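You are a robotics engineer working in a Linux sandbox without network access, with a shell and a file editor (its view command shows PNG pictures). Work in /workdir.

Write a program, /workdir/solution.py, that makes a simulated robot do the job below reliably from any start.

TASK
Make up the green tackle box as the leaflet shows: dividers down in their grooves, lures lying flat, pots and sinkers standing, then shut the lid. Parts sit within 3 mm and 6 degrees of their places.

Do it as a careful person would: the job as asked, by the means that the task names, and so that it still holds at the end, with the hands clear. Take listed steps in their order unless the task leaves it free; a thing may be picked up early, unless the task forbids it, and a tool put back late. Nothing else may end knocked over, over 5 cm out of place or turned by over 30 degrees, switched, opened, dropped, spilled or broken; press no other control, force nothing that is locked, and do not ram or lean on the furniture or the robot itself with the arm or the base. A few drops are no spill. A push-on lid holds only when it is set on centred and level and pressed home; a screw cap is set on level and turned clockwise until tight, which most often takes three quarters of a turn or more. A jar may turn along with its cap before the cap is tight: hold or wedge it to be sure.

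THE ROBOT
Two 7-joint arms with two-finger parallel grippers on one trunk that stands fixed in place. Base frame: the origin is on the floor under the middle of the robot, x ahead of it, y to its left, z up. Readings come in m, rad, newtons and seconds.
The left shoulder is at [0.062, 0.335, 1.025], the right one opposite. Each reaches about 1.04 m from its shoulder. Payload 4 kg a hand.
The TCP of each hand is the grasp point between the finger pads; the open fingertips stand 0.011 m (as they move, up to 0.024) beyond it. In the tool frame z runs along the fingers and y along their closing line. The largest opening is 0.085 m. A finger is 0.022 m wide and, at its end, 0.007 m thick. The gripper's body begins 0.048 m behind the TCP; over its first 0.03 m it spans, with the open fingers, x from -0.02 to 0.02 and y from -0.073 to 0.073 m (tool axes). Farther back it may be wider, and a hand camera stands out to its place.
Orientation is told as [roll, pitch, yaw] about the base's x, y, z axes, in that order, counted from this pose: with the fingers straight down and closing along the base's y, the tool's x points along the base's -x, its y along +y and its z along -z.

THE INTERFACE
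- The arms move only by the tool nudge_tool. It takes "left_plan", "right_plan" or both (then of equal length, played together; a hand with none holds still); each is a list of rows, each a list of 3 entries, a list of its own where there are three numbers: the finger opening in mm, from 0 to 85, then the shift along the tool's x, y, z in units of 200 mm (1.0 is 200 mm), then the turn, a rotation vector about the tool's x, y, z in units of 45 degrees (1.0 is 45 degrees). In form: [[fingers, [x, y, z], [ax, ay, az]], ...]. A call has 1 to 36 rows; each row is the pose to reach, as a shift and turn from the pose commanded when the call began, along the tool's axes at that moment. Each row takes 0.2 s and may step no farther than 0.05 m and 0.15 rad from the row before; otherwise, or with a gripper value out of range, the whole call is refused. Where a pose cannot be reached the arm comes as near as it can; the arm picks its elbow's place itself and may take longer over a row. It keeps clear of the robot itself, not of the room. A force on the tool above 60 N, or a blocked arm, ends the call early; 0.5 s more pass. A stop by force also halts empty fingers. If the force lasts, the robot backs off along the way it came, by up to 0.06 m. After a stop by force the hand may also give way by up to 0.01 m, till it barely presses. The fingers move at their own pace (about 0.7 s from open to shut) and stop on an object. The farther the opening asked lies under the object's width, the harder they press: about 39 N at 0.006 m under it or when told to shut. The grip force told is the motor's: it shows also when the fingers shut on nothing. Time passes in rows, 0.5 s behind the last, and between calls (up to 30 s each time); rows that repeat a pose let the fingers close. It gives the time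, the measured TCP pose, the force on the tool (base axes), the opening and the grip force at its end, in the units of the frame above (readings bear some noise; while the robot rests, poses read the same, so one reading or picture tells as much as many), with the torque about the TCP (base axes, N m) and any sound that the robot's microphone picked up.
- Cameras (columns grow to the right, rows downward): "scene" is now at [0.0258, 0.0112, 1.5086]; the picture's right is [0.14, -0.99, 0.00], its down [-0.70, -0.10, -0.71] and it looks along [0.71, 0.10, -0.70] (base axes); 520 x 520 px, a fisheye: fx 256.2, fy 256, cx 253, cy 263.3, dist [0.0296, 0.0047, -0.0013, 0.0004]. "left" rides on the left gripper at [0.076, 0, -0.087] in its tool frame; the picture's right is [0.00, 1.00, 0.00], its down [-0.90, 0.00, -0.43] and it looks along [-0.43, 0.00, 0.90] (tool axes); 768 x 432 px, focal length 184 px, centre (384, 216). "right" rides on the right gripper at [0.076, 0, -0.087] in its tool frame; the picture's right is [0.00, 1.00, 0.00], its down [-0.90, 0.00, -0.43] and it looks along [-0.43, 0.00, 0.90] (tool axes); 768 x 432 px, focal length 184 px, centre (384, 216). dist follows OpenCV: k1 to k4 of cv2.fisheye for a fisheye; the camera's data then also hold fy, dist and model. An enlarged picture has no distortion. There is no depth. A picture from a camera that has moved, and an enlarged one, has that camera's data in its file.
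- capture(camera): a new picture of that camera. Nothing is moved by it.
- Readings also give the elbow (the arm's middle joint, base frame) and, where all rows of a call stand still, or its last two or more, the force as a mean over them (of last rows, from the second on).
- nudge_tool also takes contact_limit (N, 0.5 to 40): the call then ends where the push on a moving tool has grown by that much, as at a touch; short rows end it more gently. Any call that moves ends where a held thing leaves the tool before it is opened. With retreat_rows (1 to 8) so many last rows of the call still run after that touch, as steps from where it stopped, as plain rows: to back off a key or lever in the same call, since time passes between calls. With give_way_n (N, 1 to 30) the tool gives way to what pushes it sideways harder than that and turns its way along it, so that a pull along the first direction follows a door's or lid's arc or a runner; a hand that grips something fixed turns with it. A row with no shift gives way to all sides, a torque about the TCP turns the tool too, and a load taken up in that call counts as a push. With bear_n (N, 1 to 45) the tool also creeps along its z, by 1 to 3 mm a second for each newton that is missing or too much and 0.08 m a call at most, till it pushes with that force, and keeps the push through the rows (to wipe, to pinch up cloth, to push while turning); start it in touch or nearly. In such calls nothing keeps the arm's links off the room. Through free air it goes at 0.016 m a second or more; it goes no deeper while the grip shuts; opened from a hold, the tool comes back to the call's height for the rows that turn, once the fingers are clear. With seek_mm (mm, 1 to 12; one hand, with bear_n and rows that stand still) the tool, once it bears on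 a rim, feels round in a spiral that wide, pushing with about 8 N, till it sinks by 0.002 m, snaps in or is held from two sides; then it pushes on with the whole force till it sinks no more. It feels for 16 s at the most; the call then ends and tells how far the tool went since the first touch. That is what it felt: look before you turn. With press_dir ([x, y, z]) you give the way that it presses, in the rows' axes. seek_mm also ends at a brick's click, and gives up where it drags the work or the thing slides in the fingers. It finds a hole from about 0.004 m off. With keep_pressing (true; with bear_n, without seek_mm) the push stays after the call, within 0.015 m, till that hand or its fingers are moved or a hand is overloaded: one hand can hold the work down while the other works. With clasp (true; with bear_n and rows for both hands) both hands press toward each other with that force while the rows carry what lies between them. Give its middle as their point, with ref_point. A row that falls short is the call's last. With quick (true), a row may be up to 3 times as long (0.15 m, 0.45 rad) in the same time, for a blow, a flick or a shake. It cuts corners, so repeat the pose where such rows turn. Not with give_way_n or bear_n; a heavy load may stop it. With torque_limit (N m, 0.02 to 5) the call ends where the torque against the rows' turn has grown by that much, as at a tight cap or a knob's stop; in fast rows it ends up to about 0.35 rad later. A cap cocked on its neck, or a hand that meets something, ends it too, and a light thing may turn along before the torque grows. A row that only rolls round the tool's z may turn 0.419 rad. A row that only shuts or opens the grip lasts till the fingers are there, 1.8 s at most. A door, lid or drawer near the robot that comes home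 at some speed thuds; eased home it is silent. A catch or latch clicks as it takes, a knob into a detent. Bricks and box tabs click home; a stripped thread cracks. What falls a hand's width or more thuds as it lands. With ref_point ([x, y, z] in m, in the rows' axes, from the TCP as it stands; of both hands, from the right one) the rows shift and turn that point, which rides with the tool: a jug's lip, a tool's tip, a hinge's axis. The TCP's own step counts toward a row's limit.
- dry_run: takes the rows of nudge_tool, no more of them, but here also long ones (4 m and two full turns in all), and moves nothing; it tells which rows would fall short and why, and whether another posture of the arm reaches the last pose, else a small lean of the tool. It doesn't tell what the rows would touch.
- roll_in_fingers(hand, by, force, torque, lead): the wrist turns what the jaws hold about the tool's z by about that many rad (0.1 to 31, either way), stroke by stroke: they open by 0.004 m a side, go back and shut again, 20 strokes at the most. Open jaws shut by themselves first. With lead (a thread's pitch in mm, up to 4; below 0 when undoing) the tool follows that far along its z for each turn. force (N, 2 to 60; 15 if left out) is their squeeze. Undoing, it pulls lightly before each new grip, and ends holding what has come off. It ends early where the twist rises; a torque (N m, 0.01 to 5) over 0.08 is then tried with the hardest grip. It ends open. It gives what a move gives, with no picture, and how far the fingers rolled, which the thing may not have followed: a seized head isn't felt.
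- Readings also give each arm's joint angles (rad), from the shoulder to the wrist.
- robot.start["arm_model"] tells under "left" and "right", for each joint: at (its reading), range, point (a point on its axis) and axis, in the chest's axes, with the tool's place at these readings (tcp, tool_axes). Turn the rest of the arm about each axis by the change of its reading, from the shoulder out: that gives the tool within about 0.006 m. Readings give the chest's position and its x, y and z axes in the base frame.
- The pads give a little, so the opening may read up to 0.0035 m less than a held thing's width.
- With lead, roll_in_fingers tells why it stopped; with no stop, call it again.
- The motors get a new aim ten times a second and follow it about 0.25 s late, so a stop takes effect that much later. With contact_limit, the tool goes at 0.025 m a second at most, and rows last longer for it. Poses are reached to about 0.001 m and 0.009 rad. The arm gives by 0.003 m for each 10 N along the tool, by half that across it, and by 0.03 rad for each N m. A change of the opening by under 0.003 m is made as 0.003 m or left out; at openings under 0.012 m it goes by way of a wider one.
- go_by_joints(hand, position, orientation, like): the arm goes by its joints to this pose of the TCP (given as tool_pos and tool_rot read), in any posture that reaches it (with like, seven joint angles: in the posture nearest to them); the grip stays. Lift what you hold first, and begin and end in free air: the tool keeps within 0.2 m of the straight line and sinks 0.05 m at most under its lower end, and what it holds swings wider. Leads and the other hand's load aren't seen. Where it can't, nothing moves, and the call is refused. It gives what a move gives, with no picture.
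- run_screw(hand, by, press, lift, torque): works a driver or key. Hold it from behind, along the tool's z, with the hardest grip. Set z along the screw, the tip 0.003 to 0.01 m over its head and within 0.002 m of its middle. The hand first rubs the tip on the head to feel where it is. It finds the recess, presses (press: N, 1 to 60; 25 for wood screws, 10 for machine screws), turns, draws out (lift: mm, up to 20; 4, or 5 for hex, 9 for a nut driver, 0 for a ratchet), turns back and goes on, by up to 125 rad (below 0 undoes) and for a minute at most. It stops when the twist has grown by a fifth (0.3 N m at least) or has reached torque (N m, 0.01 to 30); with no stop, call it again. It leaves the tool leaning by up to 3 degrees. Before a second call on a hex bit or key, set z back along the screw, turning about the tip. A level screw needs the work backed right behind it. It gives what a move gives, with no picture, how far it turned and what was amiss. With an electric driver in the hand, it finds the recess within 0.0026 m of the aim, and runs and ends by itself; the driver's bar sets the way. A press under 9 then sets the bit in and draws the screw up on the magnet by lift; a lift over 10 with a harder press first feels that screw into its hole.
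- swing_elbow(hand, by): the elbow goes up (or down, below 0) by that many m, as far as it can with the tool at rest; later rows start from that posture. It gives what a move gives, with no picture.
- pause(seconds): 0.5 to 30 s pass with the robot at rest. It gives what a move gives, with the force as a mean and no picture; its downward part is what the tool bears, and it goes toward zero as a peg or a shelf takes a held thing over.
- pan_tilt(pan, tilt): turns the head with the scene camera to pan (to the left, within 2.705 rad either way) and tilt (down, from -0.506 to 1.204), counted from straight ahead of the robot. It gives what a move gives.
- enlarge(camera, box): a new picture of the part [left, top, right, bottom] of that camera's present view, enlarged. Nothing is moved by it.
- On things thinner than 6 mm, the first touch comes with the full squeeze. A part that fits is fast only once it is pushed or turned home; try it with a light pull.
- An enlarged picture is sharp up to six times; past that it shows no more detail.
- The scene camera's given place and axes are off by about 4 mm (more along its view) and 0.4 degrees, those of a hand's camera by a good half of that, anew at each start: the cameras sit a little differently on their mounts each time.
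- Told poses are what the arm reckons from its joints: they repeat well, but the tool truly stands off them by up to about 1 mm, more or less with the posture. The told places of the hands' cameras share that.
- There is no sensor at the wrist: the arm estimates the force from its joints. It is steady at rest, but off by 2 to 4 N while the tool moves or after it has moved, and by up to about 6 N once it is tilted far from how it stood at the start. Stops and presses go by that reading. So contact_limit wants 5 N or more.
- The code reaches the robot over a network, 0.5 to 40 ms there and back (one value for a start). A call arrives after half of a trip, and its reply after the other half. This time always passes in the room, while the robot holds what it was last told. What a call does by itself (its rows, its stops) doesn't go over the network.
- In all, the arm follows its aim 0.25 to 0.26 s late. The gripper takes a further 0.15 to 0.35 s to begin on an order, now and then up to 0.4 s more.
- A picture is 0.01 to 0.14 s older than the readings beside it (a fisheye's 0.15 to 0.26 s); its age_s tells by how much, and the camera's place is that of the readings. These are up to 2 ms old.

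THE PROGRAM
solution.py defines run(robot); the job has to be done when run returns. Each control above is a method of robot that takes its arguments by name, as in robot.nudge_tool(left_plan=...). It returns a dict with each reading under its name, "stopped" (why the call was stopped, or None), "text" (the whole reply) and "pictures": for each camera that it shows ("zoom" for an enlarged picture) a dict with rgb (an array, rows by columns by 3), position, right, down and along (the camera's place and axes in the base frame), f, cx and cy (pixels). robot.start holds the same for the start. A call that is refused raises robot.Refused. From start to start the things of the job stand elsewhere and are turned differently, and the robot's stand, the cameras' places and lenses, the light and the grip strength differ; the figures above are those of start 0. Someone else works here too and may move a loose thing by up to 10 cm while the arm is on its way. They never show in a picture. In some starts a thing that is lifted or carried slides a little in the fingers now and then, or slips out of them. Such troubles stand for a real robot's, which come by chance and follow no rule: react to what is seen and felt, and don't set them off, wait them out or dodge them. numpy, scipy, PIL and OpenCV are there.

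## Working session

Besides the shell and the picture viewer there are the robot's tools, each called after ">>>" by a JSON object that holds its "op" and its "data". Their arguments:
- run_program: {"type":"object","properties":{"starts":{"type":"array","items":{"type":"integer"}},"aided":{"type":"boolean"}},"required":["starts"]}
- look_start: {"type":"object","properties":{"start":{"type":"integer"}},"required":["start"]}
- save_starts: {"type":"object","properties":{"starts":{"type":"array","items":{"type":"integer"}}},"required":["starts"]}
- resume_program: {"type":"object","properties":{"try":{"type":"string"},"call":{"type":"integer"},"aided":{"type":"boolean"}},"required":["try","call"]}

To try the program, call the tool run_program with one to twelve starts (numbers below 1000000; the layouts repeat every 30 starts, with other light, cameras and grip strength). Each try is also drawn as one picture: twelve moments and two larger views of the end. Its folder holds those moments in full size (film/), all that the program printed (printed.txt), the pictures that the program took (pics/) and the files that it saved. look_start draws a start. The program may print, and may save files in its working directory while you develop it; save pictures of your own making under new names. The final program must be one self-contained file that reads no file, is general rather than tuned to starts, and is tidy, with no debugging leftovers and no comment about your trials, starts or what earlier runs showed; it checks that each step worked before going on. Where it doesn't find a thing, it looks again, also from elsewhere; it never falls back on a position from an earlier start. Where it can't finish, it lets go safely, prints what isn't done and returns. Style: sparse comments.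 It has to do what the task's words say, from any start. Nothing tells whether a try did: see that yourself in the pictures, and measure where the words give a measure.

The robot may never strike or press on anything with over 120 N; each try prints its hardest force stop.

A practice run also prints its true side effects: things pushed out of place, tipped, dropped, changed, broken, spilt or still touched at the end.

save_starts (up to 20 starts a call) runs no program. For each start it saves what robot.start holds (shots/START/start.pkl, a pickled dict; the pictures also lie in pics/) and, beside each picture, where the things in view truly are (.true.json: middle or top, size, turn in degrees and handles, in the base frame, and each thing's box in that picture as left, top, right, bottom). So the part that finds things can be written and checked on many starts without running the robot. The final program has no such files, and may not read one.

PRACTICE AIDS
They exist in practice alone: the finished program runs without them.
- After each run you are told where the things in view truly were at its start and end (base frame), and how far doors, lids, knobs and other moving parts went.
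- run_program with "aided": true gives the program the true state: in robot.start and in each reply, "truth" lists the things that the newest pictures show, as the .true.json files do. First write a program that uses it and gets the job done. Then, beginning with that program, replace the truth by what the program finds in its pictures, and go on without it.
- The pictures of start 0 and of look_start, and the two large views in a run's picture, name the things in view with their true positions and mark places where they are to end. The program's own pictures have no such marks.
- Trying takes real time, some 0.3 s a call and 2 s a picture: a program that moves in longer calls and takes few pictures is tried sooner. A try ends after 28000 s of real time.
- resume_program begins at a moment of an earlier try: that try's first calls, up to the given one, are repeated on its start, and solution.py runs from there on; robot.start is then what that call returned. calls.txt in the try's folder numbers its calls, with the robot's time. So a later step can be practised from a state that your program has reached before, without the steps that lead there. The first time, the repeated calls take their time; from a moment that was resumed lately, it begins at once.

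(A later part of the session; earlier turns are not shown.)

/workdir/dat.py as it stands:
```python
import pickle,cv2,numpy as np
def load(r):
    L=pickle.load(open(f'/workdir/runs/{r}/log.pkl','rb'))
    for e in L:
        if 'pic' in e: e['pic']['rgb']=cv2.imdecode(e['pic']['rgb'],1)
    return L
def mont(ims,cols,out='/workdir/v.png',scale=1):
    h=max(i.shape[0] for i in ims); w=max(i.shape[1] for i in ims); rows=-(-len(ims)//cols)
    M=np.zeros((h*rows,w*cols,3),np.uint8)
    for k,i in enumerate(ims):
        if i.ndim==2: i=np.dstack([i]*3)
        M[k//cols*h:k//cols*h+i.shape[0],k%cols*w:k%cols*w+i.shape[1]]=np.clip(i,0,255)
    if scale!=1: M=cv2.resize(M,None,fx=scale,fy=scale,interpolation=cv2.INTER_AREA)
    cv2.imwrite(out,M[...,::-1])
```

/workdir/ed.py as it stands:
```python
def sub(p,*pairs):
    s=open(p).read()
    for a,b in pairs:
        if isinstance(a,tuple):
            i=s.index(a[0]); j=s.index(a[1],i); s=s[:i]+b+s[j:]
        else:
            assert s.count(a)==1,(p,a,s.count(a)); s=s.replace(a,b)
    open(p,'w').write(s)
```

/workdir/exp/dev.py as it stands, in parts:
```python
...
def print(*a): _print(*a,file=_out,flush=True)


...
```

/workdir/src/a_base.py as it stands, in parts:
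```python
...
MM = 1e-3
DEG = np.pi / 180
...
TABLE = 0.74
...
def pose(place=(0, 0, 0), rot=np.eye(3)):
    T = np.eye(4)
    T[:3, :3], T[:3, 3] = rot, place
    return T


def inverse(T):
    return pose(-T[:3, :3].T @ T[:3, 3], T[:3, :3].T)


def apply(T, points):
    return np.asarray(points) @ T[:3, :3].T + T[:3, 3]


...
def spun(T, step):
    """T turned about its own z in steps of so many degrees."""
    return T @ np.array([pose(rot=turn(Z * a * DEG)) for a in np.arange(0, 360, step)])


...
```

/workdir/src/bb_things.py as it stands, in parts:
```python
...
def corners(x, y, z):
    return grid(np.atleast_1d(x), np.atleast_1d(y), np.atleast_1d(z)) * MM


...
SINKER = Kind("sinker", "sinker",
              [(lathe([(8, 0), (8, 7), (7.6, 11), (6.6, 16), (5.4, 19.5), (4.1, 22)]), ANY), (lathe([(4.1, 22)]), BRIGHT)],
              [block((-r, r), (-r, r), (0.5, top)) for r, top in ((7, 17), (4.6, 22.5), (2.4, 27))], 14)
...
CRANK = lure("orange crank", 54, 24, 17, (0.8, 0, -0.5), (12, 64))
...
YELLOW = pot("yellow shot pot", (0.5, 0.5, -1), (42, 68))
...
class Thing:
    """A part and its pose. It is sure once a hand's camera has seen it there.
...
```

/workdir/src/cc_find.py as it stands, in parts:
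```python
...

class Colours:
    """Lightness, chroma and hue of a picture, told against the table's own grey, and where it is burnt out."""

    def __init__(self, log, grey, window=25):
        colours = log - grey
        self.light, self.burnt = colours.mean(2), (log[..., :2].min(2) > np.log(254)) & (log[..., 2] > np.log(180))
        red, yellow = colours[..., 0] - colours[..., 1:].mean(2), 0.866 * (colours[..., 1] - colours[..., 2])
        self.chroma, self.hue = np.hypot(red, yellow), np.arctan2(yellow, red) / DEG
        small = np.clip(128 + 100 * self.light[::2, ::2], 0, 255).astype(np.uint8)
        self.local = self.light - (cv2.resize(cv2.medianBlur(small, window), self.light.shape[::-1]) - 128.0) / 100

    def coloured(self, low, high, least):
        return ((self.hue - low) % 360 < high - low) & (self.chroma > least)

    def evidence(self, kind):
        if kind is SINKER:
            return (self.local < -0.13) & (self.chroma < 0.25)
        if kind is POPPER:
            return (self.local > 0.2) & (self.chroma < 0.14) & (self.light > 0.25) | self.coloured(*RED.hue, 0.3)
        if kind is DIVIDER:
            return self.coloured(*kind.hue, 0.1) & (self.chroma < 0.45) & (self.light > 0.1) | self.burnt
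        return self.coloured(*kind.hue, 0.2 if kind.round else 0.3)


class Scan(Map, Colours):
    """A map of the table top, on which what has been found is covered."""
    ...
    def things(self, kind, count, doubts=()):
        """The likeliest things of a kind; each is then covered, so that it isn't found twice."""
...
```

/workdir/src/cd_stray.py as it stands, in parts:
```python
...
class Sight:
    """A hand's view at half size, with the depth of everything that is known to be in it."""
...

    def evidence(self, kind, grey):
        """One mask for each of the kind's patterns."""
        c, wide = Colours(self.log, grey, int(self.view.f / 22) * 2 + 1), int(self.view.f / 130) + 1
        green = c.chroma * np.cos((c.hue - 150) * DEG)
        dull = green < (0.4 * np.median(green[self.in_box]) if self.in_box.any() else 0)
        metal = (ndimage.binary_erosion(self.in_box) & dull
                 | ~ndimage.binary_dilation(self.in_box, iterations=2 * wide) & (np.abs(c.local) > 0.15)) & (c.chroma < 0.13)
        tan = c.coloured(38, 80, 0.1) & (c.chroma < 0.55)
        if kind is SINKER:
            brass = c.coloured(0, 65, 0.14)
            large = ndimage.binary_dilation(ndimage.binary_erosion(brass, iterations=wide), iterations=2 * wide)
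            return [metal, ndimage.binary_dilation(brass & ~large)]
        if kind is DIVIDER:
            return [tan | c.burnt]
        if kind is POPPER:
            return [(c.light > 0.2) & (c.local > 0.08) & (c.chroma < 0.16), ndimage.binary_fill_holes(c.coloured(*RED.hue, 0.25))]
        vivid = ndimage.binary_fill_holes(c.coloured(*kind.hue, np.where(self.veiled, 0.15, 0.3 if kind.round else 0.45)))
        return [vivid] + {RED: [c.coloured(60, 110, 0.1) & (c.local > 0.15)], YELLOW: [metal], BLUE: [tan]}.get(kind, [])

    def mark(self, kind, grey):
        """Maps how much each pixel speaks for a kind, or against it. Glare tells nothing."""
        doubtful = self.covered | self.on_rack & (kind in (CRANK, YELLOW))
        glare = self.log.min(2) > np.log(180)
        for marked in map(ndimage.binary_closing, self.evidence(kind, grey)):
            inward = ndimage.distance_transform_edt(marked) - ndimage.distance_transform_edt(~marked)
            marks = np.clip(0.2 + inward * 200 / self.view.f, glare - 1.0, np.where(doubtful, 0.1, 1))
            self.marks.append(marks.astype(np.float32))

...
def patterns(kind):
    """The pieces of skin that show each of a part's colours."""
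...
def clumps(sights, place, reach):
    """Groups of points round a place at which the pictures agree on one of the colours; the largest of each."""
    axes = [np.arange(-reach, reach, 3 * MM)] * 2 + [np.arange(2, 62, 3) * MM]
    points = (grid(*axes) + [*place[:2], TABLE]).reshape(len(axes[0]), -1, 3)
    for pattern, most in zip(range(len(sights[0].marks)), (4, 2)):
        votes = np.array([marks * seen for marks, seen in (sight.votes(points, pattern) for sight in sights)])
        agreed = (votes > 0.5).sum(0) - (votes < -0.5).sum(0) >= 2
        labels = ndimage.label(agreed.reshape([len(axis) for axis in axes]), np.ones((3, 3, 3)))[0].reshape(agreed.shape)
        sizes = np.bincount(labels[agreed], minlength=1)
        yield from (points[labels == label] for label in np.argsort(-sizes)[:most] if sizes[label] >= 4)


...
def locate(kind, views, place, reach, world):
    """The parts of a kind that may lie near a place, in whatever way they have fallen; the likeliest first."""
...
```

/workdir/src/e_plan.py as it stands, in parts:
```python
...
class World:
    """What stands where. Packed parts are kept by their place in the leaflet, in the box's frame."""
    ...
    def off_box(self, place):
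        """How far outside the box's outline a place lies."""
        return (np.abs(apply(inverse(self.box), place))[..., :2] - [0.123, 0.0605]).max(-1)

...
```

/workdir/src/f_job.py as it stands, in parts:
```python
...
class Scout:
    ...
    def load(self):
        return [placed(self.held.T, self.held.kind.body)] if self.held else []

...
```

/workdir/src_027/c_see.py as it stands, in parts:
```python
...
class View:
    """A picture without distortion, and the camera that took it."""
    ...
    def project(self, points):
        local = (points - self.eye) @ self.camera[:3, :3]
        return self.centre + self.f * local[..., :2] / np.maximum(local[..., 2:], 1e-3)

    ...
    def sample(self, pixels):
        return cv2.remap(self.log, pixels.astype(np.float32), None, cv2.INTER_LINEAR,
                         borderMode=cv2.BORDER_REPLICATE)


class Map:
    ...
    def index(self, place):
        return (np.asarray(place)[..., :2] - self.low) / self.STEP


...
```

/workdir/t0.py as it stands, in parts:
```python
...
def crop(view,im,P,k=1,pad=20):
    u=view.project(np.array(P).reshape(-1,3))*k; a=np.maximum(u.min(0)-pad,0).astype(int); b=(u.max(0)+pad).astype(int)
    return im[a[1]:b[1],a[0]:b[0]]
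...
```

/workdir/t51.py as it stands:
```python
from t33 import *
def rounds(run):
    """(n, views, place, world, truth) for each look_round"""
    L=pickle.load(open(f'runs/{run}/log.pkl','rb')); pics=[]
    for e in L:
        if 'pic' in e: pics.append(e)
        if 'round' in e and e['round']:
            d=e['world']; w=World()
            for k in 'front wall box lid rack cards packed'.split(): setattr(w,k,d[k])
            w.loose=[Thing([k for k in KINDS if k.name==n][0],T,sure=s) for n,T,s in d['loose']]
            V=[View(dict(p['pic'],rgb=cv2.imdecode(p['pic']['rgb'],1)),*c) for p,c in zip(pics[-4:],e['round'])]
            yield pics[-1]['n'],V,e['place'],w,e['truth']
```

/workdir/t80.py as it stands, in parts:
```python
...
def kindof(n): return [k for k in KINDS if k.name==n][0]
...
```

```bash
cd /workdir && cat > t104.py <<'E'
from t80 import *
import time,multiprocessing as mp
POS,NEG=pickle.load(open('tablerounds.pkl','rb'))
def case(d_):
    run,n,P,place,d,tr=d_; w=World(); vars(w).update(d); w.packed=dict(w.packed)
    w.loose=[Thing(kindof(k),T,sure=s) for k,T,s in d['loose']]
    V=[View(dict(p,rgb=cv2.imdecode(p['rgb'],1)),c,b) for p,c,b in P]
    close=V[0].f>600 and np.linalg.norm(V[0].eye-place)<0.2
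    U=[t for t in tr if 'sinker' in t['name'] and np.linalg.norm((place-t['centre'])[:2])<(0.024 if close else 0.15) and w.off_box(np.array(t['centre']))>0.003 and all(np.linalg.norm(x.place-t['centre'])>0.015 for x in w.things() if x.kind is SINKER and x.sure)]
    w.loose=[t for t in w.loose if not(t.kind is SINKER and any(np.linalg.norm(t.place-u['centre'])<0.03 for u in U))]
    return run,n,V,place,w,tr,close,U
if __name__=='__main__':
    tiles=[]
    for d in POS:
        run,n,V,place,w,tr,close,U=case(d)
        if not close: continue
        c=np.array(U[0]['centre']); s=''
        a=[];b=[]
        for v in V:
            a.append(v.sample(v.project(c+np.random.default_rng(0).uniform(-3,3,(60,3))*MM)[None])[0])
            ring=c*[1,1,0]+TABLE*Z+spun(pose(),6)[:,:3,0]*0.03
            b.append(v.sample(v.project(ring)[None])[0])
        a=np.vstack(a);b=np.vstack(b); dark=b[b.mean(1)<np.quantile(b.mean(1),.3)]; lit=b[b.mean(1)>np.quantile(b.mean(1),.7)]
        f=lambda x:np.round([np.median(x.mean(1)),np.median(x[:,2]-x[:,1]),np.median(x[:,0]-x[:,1])],2)
        print(run,n,U[0]['tilt'],'sinker',f(a)-f(lit),'shadow',f(dark)-f(lit))
        tiles.append(np.hstack([cv2.resize(crop(v,v.rgb,c+corners((-20,20),(-20,20),0),pad=4),(128,128)) for v in V]))
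    while len(tiles)%3: tiles.append(tiles[0]*0)
    cv2.imwrite('v.png',np.vstack([np.hstack(tiles[i:i+3]) for i in range(0,len(tiles),3)])[...,::-1])
E
python t104.py
```

```text
030_start8 58 0 sinker [-0.21999979  0.04        0.01      ] shadow [-0.25  0.    0.  ]
037_start8 76 0 sinker [-0.19999981  0.04        0.01      ] shadow [-0.26999998  0.          0.        ]
038_start122 489 101 sinker [-0.02999973  0.03        0.01      ] shadow [-0.48999977 -0.02        0.        ]
038_start124 568 101 sinker [0.12000036 0.03       0.01      ] shadow [-0.23000002 -0.01        0.01      ]
040_start122 88 101 sinker [0.01999998 0.03       0.01      ] shadow [-0.52 -0.02  0.  ]
040_start124 71 101 sinker [0.04999971 0.03       0.01      ] shadow [-0.26999998 -0.01        0.01      ]
040_start124 257 101 sinker [0.26999998 0.03       0.02      ] shadow [-0.30999994 -0.01        0.01      ]
040_start125 240 101 sinker [0.30999994 0.03       0.01      ] shadow [-0.28999996 -0.01        0.01      ]
040_start125 343 101 sinker [0.   0.03 0.  ] shadow [-0.6600003 -0.02      -0.01     ]
040_start125 642 101 sinker [-0.11000013  0.04        0.01      ] shadow [-0.42999983  0.          0.        ]
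042_start128 32 0 sinker [-0.21999979  0.04        0.01      ] shadow [-0.25999975  0.          0.        ]
042_start128 776 90 sinker [ 0.23999977  0.04       -0.01      ] shadow [-0.46000004 -0.01       -0.01      ]
048_start135 41 0 sinker [-0.28999996  0.03        0.01      ] shadow [-0.4699998  -0.01000001  0.        ]
048_start138 48 0 sinker [-0.14999962  0.04        0.01      ] shadow [-0.11999989  0.01        0.        ]
048_start139 42 0 sinker [-0.26999998  0.03        0.01      ] shadow [-0.25       -0.01000001  0.        ]
048_start143 31 0 sinker [-0.39999962  0.03        0.01      ] shadow [-0.4499998 -0.01       0.       ]
048_start143 428 0 sinker [-0.17999983  0.03        0.01      ] shadow [-0.19000006 -0.01        0.        ]
049_start145 930 101 sinker [0.16000032 0.04       0.02      ] shadow [-0.32999992 -0.01        0.01000001]
049_start145 975 101 sinker [-0.07999992  0.02        0.02      ] shadow [-0.5300002  -0.03        0.01000001]
051_start161 616 0 sinker [0.03999996 0.04       0.01      ] shadow [-0.17000008 -0.01        0.        ]
059_start216 57 0 sinker [-0.36000013  0.02        0.01      ] shadow [-0.37000036 -0.01        0.        ]
059_start220 31 0 sinker [-0.42000008  0.03        0.        ] shadow [-0.46000004 -0.01        0.        ]
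059_start220 1101 101 sinker [-0.03999996  0.02        0.01      ] shadow [-0.48999977 -0.02        0.        ]
```

View /workdir/v.png

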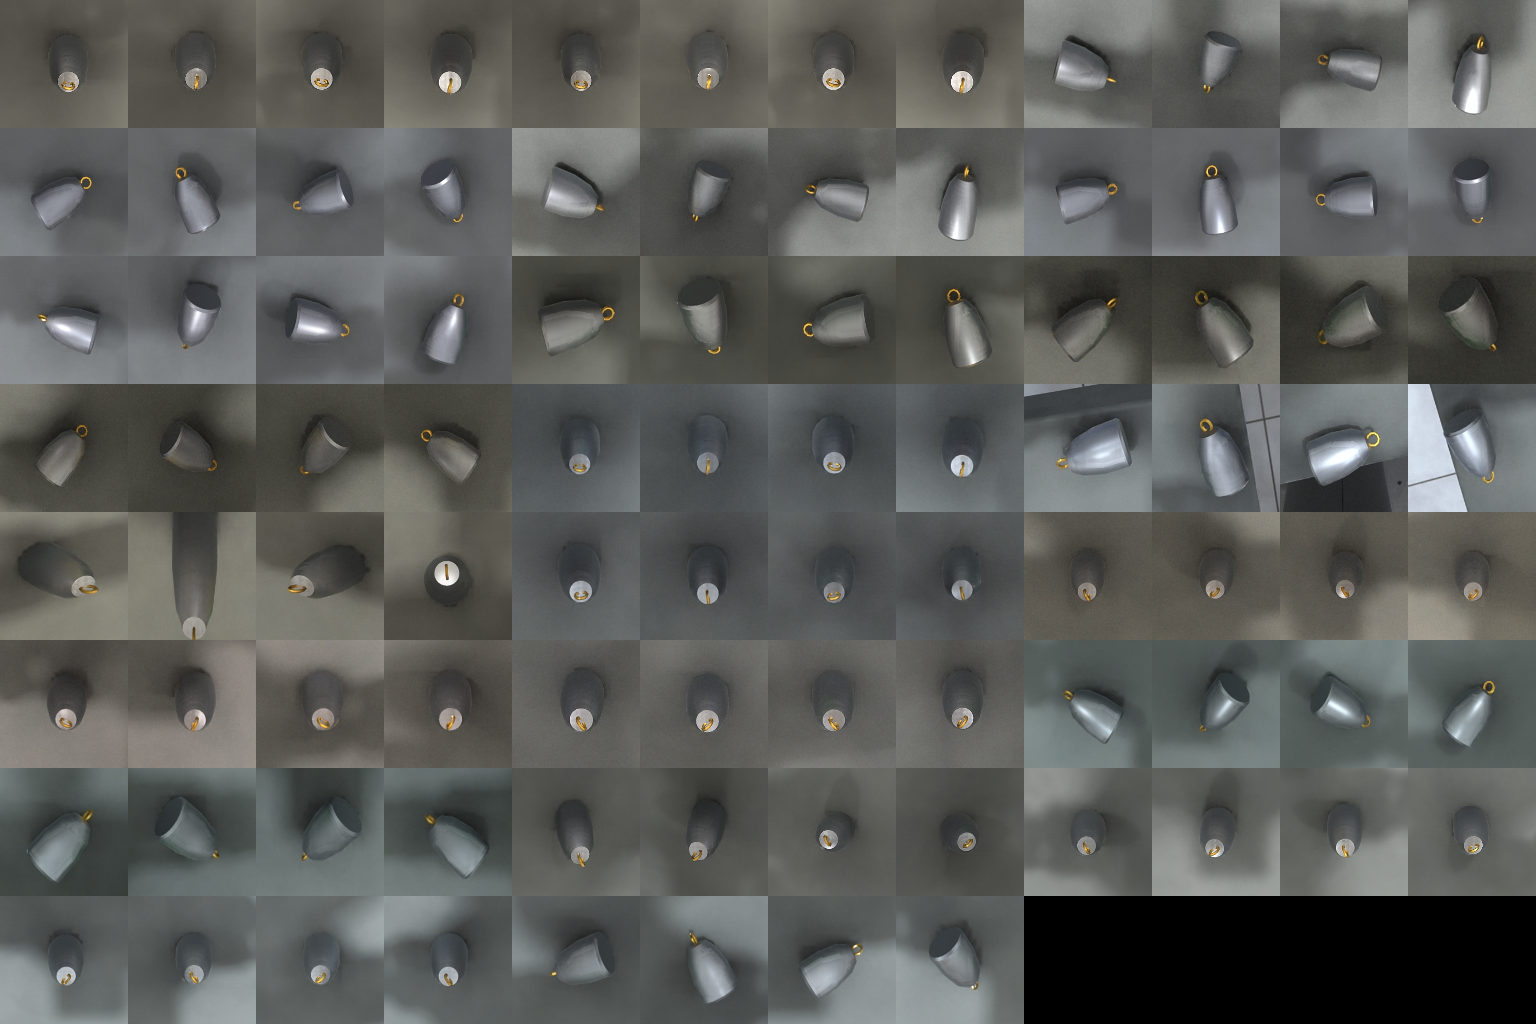

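```bash
cd /workdir && cat t0.py | head -20; cat > t105.py <<'E'
from t104 import *
def one(a):
    s_,i=a; run,n,V,place,w,tr,close,U=case((POS if s_=='p' else NEG)[i])
    F=locate(SINKER,V,place,0.024 if close else 0.17,w); S=[t for t in tr if 'sinker' in t['name']]
    s=f"{s_}{i} {run} {n} {'close' if close else 'far'} "+' '.join(f"U{np.round(apply(inverse(w.box),np.array(u['centre']))/MM)}t{u['tilt']}" for u in U)
    kind='miss' if U else 'none'
    if F:
        f=F[0]; u=min(S,key=lambda t:np.linalg.norm(f.place-t['centre']),default=None); e=np.linalg.norm(f.place-u['centre'])/MM if u else 999
        kind='false' if e>15 else 'good' if e<5 and abs(f.tilt/DEG-u['tilt'])<15 else 'rough'
        s+=f" -> {np.round(apply(inverse(w.box),f.place)/MM)} t{f.tilt/DEG:.0f} q{f.quality:.2f} e{e:.0f}"
    return s_+kind,s
if __name__=='__main__':
    C=Counter()
    with mp.Pool(2) as p:
        for kind,s in p.imap(one,[('p',i) for i in range(len(POS))]+[('n',i) for i in range(len(NEG))]):
            C[kind]+=1
            if kind not in('nnone','pgood'): print(kind,s,flush=True)
    print(C)
E
time OMP_NUM_THREADS=1 OPENBLAS_NUM_THREADS=1 python t105.py
```

```text
import sys,glob,os,time
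for p in sorted(glob.glob('/workdir/src/[a-z]*.py')): exec(compile(open(p).read(),p,'exec'))
from dat import *
import geo
def draw(view,items,blockers=(),im=None,k=1):
    im=cv2.resize(view.rgb,None,fx=k,fy=k,interpolation=cv2.INTER_CUBIC) if im is None else im
    for T,shape in items:
        P,N,_=outline(T,shape,view,blockers)
        for u in (view.project(P)+0.5)*k-0.5: cv2.circle(im,(int(u[0]*16),int(u[1]*16)),14,(255,0,255),-1,cv2.LINE_AA,4)
    return im
def crop(view,im,P,k=1,pad=20):
    u=view.project(np.array(P).reshape(-1,3))*k; a=np.maximum(u.min(0)-pad,0).astype(int); b=(u.max(0)+pad).astype(int)
    return im[a[1]:b[1],a[0]:b[0]]
def tbox(truth):
    t=[t for t in truth if 'tackle' in t['name']][0]; return flat_pose(*t['centre'][:2],t['yaw']*DEG)
def diff(T,T0):
    D=inverse(T0)@T; return np.r_[D[:3,3]/MM,Rotation.from_matrix(D[:3,:3]).as_rotvec()/DEG].round(2)
np.set_printoptions(suppress=True,linewidth=200)
def toolpose(read,h): return pose(read[h+'_tool_pos'],Rotation.from_euler('xyz',read[h+'_tool_rot']).as_matrix()@DOWN)
def rectify(view,T,us,vs,k=10,step=2):
prough p1 025_start14 160 far U[ -34. -108.   13.]t0 -> [ -37. -108.    7.] t101 q0.46 e7
prough p6 025_start24 190 far U[  25. -357.   14.]t0 -> [  24. -354.    9.] t78 q0.51 e5
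pmiss p13 030_start21 461 far U[ 13. 226.  14.]t0
prough p16 038_start121 87 far U[ -13. -141.   13.]t0 -> [ -13. -134.   13.] t31 q0.63 e7
pmiss p18 038_start122 645 far U[ -59. -386.    7.]t101
pmiss p21 038_start123 69 far U[ 54. 244.  13.]t0
pmiss p27 040_start125 343 close U[-107. -109.    7.]t101
prough p31 042_start128 767 far U[-175. -137.    8.]t90 -> [-175. -132.    8.] t101 q0.52 e5
pfalse p37 048_start132 31 far U[ 32. 167.  13.]t0 U[-73. 135.  13.]t0 -> [-109.  -20.   15.] t0 q0.61 e160
pmiss p43 048_start135 31 far U[-150.  161.   13.]t0 U[-75. 260.  13.]t0
pmiss p53 049_start146 139 far U[ 29. 172.  13.]t0 U[-101.  222.   13.]t0
pmiss p55 049_start147 711 far U[-192.   42.   13.]t0
prough p57 049_start151 193 far U[ -14. -141.   13.]t0 -> [ -13. -136.   11.] t26 q0.63 e5
prough p59 049_start151 478 far U[ -13. -141.   13.]t0 -> [ -13. -137.   11.] t24 q0.62 e5
pmiss p62 049_start153 126 far U[ 55. 242.  13.]t0
prough p69 051_start156 974 far U[104. 148.  14.]t0 -> [108.  36.  15.] t0 q0.58 e10
prough p70 051_start159 543 far U[  50. -115.   13.]t0 -> [  47. -111.   12.] t21 q0.66 e5
prough p71 051_start159 567 far U[  51. -114.   13.]t0 -> [  48. -110.   12.] t20 q0.69 e5
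pmiss p75 059_start209 376 far U[133. 249.  13.]t0
prough p88 059_start220 1117 far U[ 210. -117.    7.]t101 -> [ 206. -121.   12.] t64 q0.49 e8
nfalse n5 027_start14 553 far  -> [18. 86.  8.] t101 q0.43 e82
nfalse n8 037_start16 58 far  -> [  85. -208.    9.] t81 q0.43 e486
nfalse n22 042_start131 121 far  -> [252. -32.   9.] t87 q0.43 e440
nfalse n29 048_start139 32 close  -> [-145.  144.   15.] t32 q0.42 e81
Counter({'pgood': 69, 'nnone': 45, 'prough': 10, 'pmiss': 9, 'nfalse': 4, 'pfalse': 1})
real	4m59.864s
user	9m43.270s
sys	0m5.066s
```

```bash
cd /workdir && cat > t106.py <<'E'
from t104 import *
rows=[]
for i in [87,88,17,31,22,39,40,52,3,60,75,80]:
    run,n,V,place,w,tr,close,U=case(POS[i])
    sights=[Sight(v,w) for v in V]
    grey=np.median(np.vstack([s.log[s.bare] for s in sights]+[sights[0].log[0]]),axis=0)
    s=sights[1]; col=s.log-grey; blue=cv2.GaussianBlur(col[...,2]-col[...,1],(0,0),s.view.f/500)
    rows.append(np.hstack([cv2.resize(V[1].rgb,(384,216)),cv2.resize(np.dstack([np.clip(128+blue*3000,0,255)]*3).astype(np.uint8),(384,216))]))
cv2.imwrite('v.png',np.vstack([np.hstack(rows[i:i+2]) for i in range(0,12,2)])[...,::-1])
E
python t106.py
```

```text
(no output)
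```

View /workdir/v.png

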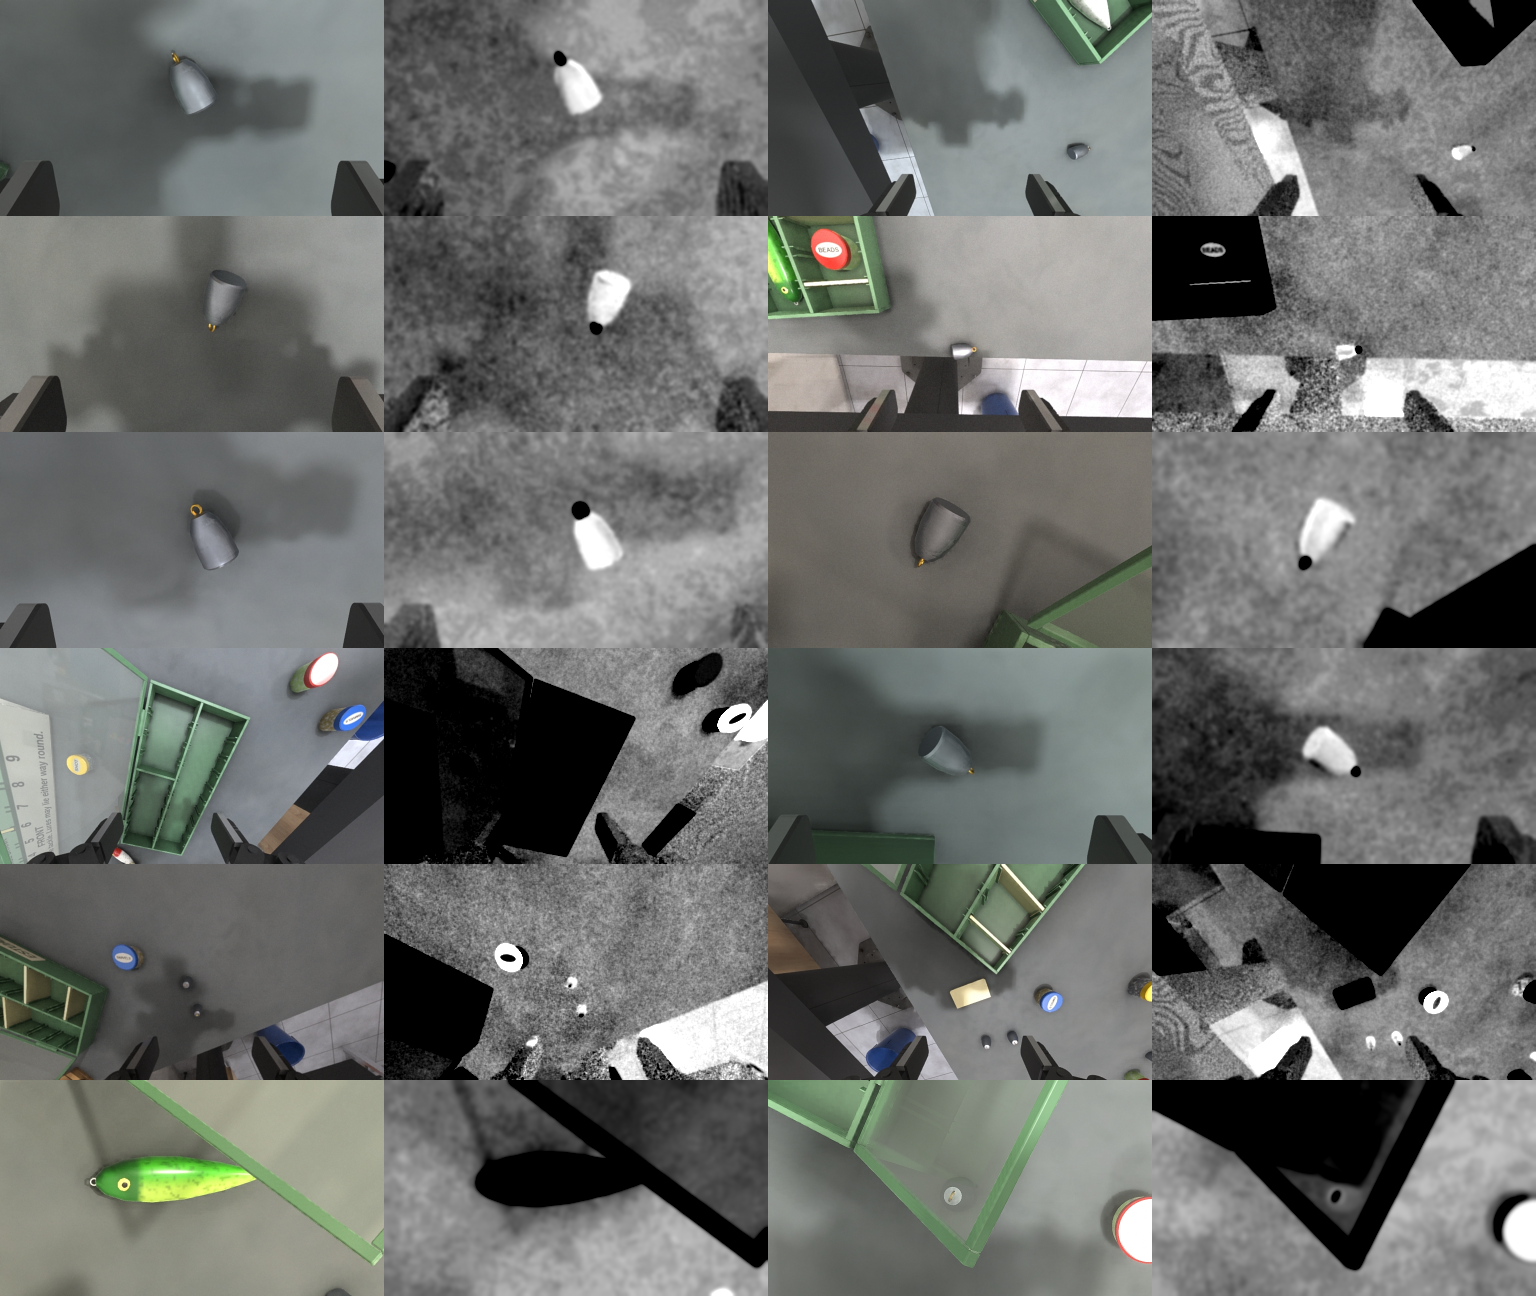

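```bash
cd /workdir && cat > /tmp/e.py <<'E'
import sys; sys.path.insert(0,'/workdir')
from ed import sub
sub('/workdir/src/cc_find.py',
('''class Colours:
    """Lightness, chroma and hue of a picture, told against the table's own grey, and where it is burnt out."""
''','''def relief(values, grain, window):
    """How far each value lies above the median round it."""
    small = np.clip(128.5 + values[::2, ::2] / grain, 0, 255).astype(np.uint8)
    return values - (cv2.resize(cv2.medianBlur(small, window), values.shape[::-1]) - 128.0) * grain


class Colours:
    """Lightness, chroma and hue of a picture, told against the table's own grey, and where it is burnt out.

    Lead is a little bluer than the table, and a shadow isn't.
    """
'''),
('''        small = np.clip(128 + 100 * self.light[::2, ::2], 0, 255).astype(np.uint8)
        self.local = self.light - (cv2.resize(cv2.medianBlur(small, window), self.light.shape[::-1]) - 128.0) / 100
''','''        self.local = relief(self.light, 0.01, window)
        self.bluish = relief(cv2.GaussianBlur(colours[..., 2] - colours[..., 1], (0, 0), 0.8 + window / 100), 0.002, window)
'''))
sub('/workdir/src/cd_stray.py',
("& (np.abs(c.local) > 0.15)) & (c.chroma < 0.13)","& (c.bluish > 0.013)) & (c.chroma < 0.13)"))
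E
python /tmp/e.py; time OMP_NUM_THREADS=1 OPENBLAS_NUM_THREADS=1 python t105.py
```

```text
pfalse p0 025_start14 115 far U[ -34. -108.   13.]t0 -> [32. 48. 39.] t134 q0.54 e171
prough p1 025_start14 160 far U[ -34. -108.   13.]t0 -> [ -38. -110.   11.] t21 q0.61 e5
prough p3 025_start2 325 far U[-219. -131.   12.]t0 U[-255. -102.   12.]t0 -> [-219. -131.    7.] t101 q0.44 e6
prough p6 025_start24 190 far U[  25. -357.   14.]t0 -> [  25. -358.    8.] t88 q0.50 e6
prough p7 025_start24 198 far U[  25. -357.   14.]t0 -> [  26. -360.   12.] t20 q0.67 e4
prough p10 026_start5 209 far U[ -28. -123.   13.]t0 -> [ -26. -121.   12.] t15 q0.60 e4
prough p13 030_start21 461 far U[ 13. 226.  14.]t0 -> [ 15. 228.  11.] t64 q0.44 e4
prough p16 038_start121 87 far U[ -13. -141.   13.]t0 -> [ -12. -136.   12.] t24 q0.65 e6
pmiss p18 038_start122 645 far U[ -59. -386.    7.]t101
pmiss p21 038_start123 69 far U[ 54. 244.  13.]t0
prough p31 042_start128 767 far U[-175. -137.    8.]t90 -> [-176. -132.    8.] t101 q0.55 e5
prough p34 042_start130 608 far U[ 196. -294.   13.]t0 -> [ 200. -294.   13.] t20 q0.72 e4
prough p36 042_start130 1011 far U[ 195. -294.   13.]t0 -> [ 199. -296.   12.] t18 q0.73 e4
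pfalse p37 048_start132 31 far U[ 32. 167.  13.]t0 U[-73. 135.  13.]t0 -> [-109.  -20.   15.] t0 q0.61 e160
pmiss p40 048_start134 58 far U[ -41. -114.   13.]t0
pmiss p41 048_start134 66 far U[ -33. -107.   12.]t0
pfalse p42 048_start134 413 far U[ -33. -107.   12.]t0 -> [ 73. -29.  11.] t101 q0.31 e132
pmiss p43 048_start135 31 far U[-150.  161.   13.]t0 U[-75. 260.  13.]t0
prough p46 048_start138 412 far U[ -53. -103.   14.]t0 -> [ -50. -100.   11.] t26 q0.59 e5
prough p47 048_start138 442 far U[ -53. -104.   13.]t0 -> [ -49. -100.   11.] t27 q0.58 e6
pmiss p53 049_start146 139 far U[ 29. 172.  13.]t0 U[-101.  222.   13.]t0
prough p54 049_start147 645 far U[-193.   42.   13.]t0 -> [-194.   45.    8.] t81 q0.49 e6
pmiss p55 049_start147 711 far U[-192.   42.   13.]t0
pfalse p57 049_start151 193 far U[ -14. -141.   13.]t0 -> [58. 45.  7.] t101 q0.40 e107
prough p58 049_start151 233 far U[ -14. -141.   13.]t0 -> [ -12. -137.   11.] t22 q0.64 e5
pfalse p59 049_start151 478 far U[ -13. -141.   13.]t0 -> [58. 46.  7.] t101 q0.47 e106
pmiss p62 049_start153 126 far U[ 55. 242.  13.]t0
prough p66 049_start155 266 far U[ -31. -123.   13.]t0 -> [ -29. -120.   11.] t20 q0.65 e4
prough p69 051_start156 974 far U[104. 148.  14.]t0 -> [108.  36.  15.] t0 q0.58 e10
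prough p71 051_start159 567 far U[  51. -114.   13.]t0 -> [  49. -111.   13.] t16 q0.70 e4
pfalse p72 051_start159 576 far U[  51. -114.   13.]t0 U[184.   1.  13.]t0 -> [ 71. -36.  11.] t101 q0.33 e72
pmiss p75 059_start209 376 far U[133. 249.  13.]t0
prough p88 059_start220 1117 far U[ 210. -117.    7.]t101 -> [ 207. -120.    9.] t85 q0.51 e5
nfalse n4 027_start0 193 far  -> [-16. -57.  23.] t146 q0.57 e186
nfalse n5 027_start14 553 far  -> [19. 84.  8.] t101 q0.42 e81
nfalse n22 042_start131 121 far  -> [104.  45.   8.] t101 q0.34 e274
Counter({'pgood': 56, 'nnone': 46, 'prough': 18, 'pmiss': 9, 'pfalse': 6, 'nfalse': 3})
real	3m52.270s
user	7m33.246s
sys	0m4.016s
```

```bash
cd /workdir && cat > t107.py <<'E'
from t33 import *
rows=[]
for run in ['059_start220','059_start213','059_start216','051_start156','049_start147','048_start132']:
    L=[e for e in load(run) if 'pic' in e and e['cam']=='scene'][1:7]
    S=Scan([View(e['pic']) for e in L])
    im=np.exp(S.log).clip(0,255).astype(np.uint8); b=np.dstack([np.clip(128+S.bluish*3000,0,255)]*3).astype(np.uint8)
    i0,j0=S.index([0.28,-0.45]).astype(int); i1,j1=S.index([0.8,0.35]).astype(int)
    for t in L[-1]['truth'] or []:
        if 'sinker' in t['name']:
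            i,j=S.index(np.array(t['centre'][:2])); cv2.circle(b,(int(j),int(i)),18,(255,0,0),1)
    rows.append(cv2.resize(np.hstack([im[i0:i1,j0:j1][::-1,::-1],b[i0:i1,j0:j1][::-1,::-1]]),(1500,487)))
cv2.imwrite('v.png',np.vstack(rows[:3])[...,::-1]); cv2.imwrite('v2.png',np.vstack(rows[3:])[...,::-1])
E
python t107.py
```

```text
(no output)
```

View /workdir/v.png

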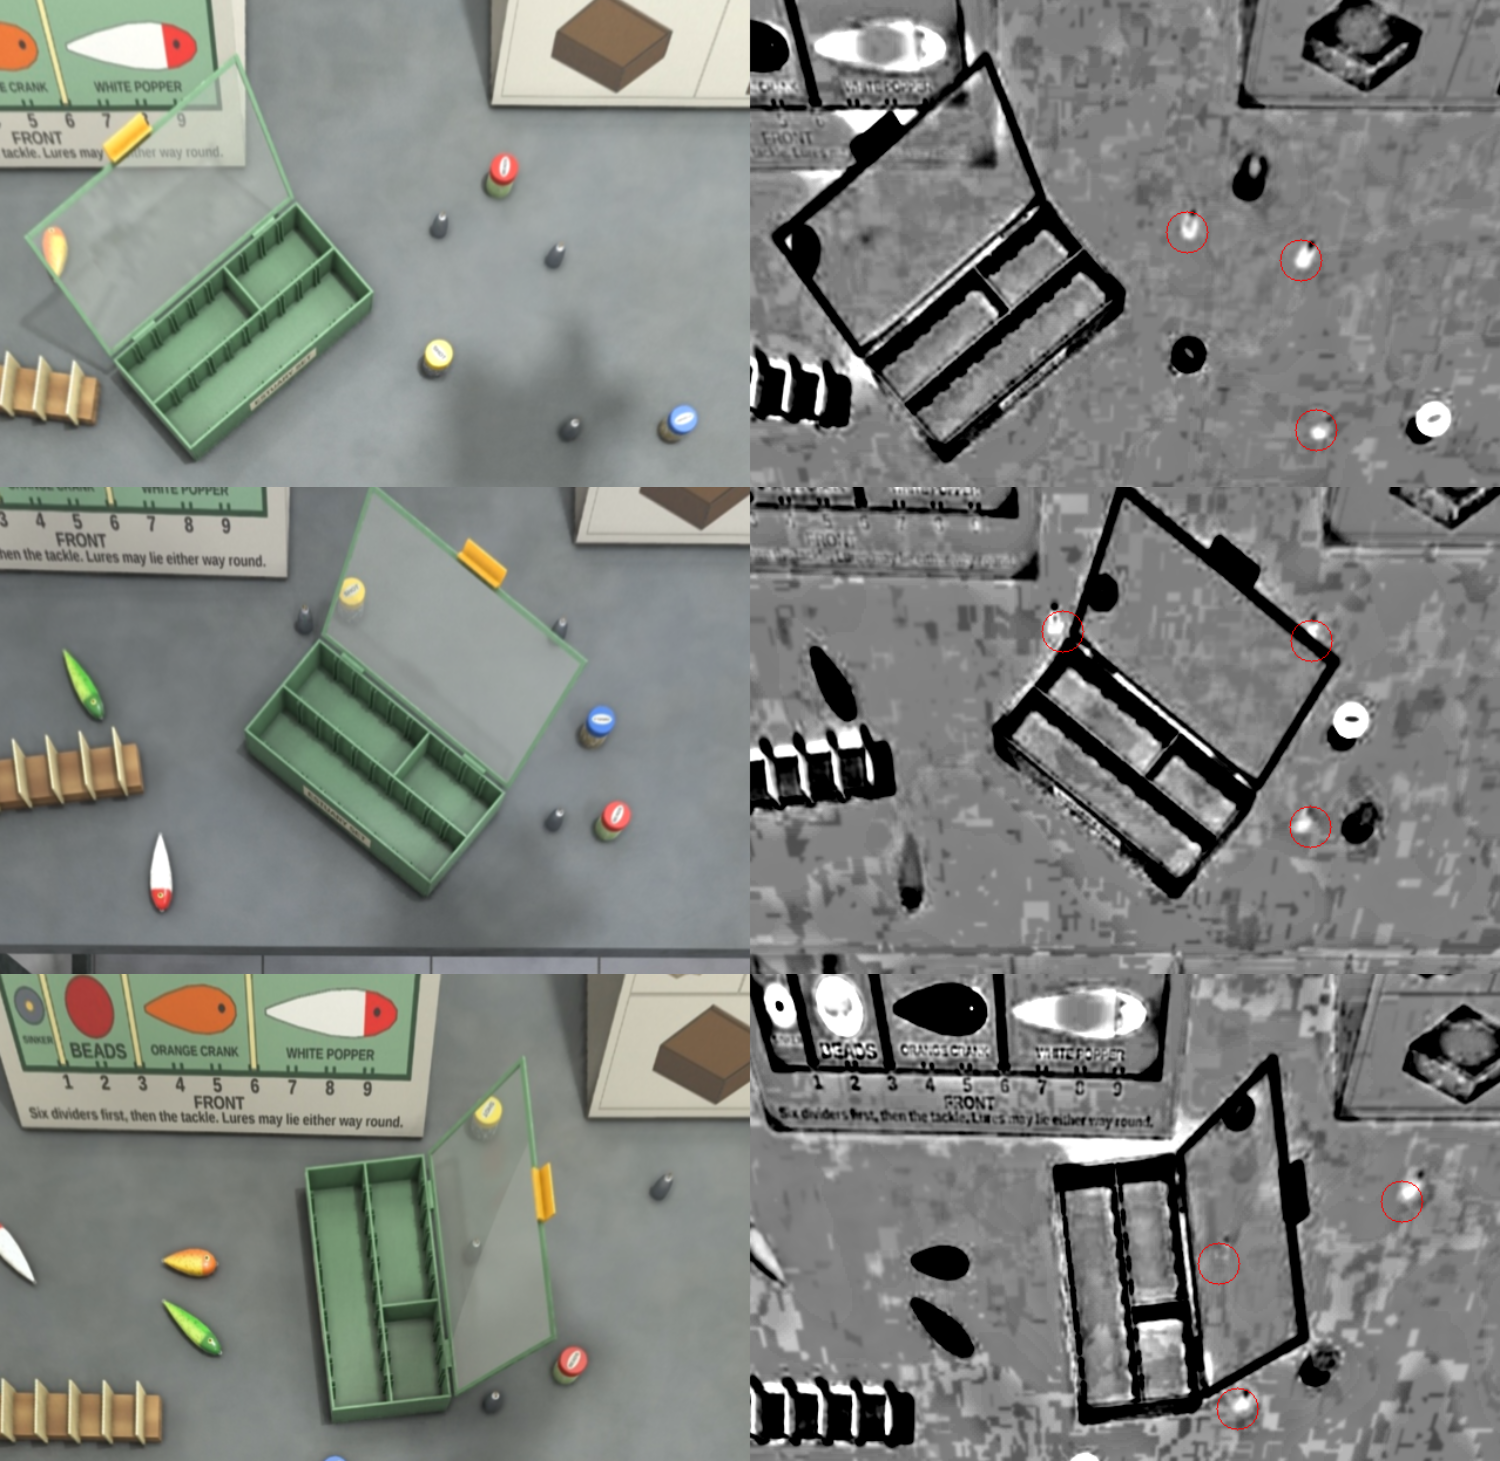

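```bash
cd /workdir && cat > /tmp/e.py <<'E'
import sys; sys.path.insert(0,'/workdir')
from ed import sub
sub('/workdir/src/cd_stray.py',
('''    def evidence(self, kind, grey):
        """One mask for each of the kind's patterns."""
        c, wide = Colours(self.log, grey, int(self.view.f / 22) * 2 + 1), int(self.view.f / 130) + 1
''','''    def evidence(self, kind, c):
        """One mask for each of the kind's patterns."""
        wide = int(self.view.f / 130) + 1
'''),
('''        metal = (ndimage.binary_erosion(self.in_box) & dull
                 | ~ndimage.binary_dilation(self.in_box, iterations=2 * wide) & (c.bluish > 0.013)) & (c.chroma < 0.13)
''','''        odd = ~ndimage.binary_dilation(self.in_box, iterations=2 * wide) & ((np.abs(c.local) > 0.15) | (c.bluish > 0.015))
        metal = (ndimage.binary_erosion(self.in_box) & dull | odd) & (c.chroma < 0.13)
'''),
('''        doubtful = self.covered | self.on_rack & (kind in (CRANK, YELLOW))
        glare = self.log.min(2) > np.log(180)
        for marked in map(ndimage.binary_closing, self.evidence(kind, grey)):
''','''        c = Colours(self.log, grey, int(self.view.f / 22) * 2 + 1)
        shadowy = self.bare & (c.bluish < 0.01) & (c.chroma < 0.1) & (kind is SINKER)
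        most = np.select([self.covered | self.on_rack & (kind in (CRANK, YELLOW)), shadowy], [0.1, 0.4], 1)
        glare = self.log.min(2) > np.log(180)
        for marked in map(ndimage.binary_closing, self.evidence(kind, c)):
'''),
("glare - 1.0, np.where(doubtful, 0.1, 1))","glare - 1.0, most)"))
E
python /tmp/e.py; grep -n "votes > 0.5" src/cd_stray.py; sed -i 's/(votes > 0.5).sum(0)/(votes > 0.35).sum(0)/' src/cd_stray.py; time OMP_NUM_THREADS=1 OPENBLAS_NUM_THREADS=1 python t105.py
```

```text
133:        agreed = (votes > 0.5).sum(0) - (votes < -0.5).sum(0) >= 2
prough p1 025_start14 160 far U[ -34. -108.   13.]t0 -> [ -37. -108.    7.] t101 q0.46 e7
prough p3 025_start2 325 far U[-219. -131.   12.]t0 U[-255. -102.   12.]t0 -> [-221. -132.    7.] t101 q0.43 e6
prough p6 025_start24 190 far U[  25. -357.   14.]t0 -> [  23. -354.   10.] t78 q0.50 e5
pmiss p13 030_start21 461 far U[ 13. 226.  14.]t0
prough p16 038_start121 87 far U[ -13. -141.   13.]t0 -> [ -12. -135.   13.] t27 q0.66 e6
pmiss p18 038_start122 645 far U[ -59. -386.    7.]t101
pmiss p21 038_start123 69 far U[ 54. 244.  13.]t0
prough p31 042_start128 767 far U[-175. -137.    8.]t90 -> [-175. -132.    8.] t101 q0.52 e5
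pfalse p37 048_start132 31 far U[ 32. 167.  13.]t0 U[-73. 135.  13.]t0 -> [-109.  -20.   15.] t0 q0.61 e160
prough p41 048_start134 66 far U[ -33. -107.   12.]t0 -> [ -36. -105.   11.] t23 q0.64 e4
pmiss p43 048_start135 31 far U[-150.  161.   13.]t0 U[-75. 260.  13.]t0
pmiss p53 049_start146 139 far U[ 29. 172.  13.]t0 U[-101.  222.   13.]t0
pmiss p55 049_start147 711 far U[-192.   42.   13.]t0
prough p58 049_start151 233 far U[ -14. -141.   13.]t0 -> [ -13. -135.   12.] t32 q0.60 e6
prough p59 049_start151 478 far U[ -13. -141.   13.]t0 -> [ -13. -136.   11.] t24 q0.61 e5
pmiss p62 049_start153 126 far U[ 55. 242.  13.]t0
pfalse p68 051_start156 912 far U[104. 148.  13.]t0 -> [  7. -52.  20.] t127 q0.46 e143
prough p69 051_start156 974 far U[104. 148.  14.]t0 -> [108.  36.  15.] t0 q0.58 e10
prough p70 051_start159 543 far U[  50. -115.   13.]t0 -> [  48. -109.   13.] t25 q0.64 e6
pmiss p75 059_start209 376 far U[133. 249.  13.]t0
prough p88 059_start220 1117 far U[ 210. -117.    7.]t101 -> [ 205. -120.   11.] t64 q0.49 e8
nfalse n0 025_start13 495 far  -> [-66. -13.  42.] t96 q0.62 e51
nfalse n5 027_start14 553 far  -> [18. 86.  8.] t101 q0.43 e82
nfalse n10 037_start8 56 far  -> [  99. -187.    7.] t90 q0.47 e167
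Counter({'pgood': 68, 'nnone': 46, 'prough': 11, 'pmiss': 8, 'nfalse': 3, 'pfalse': 2})
real	4m45.447s
user	9m16.406s
sys	0m5.865s
```

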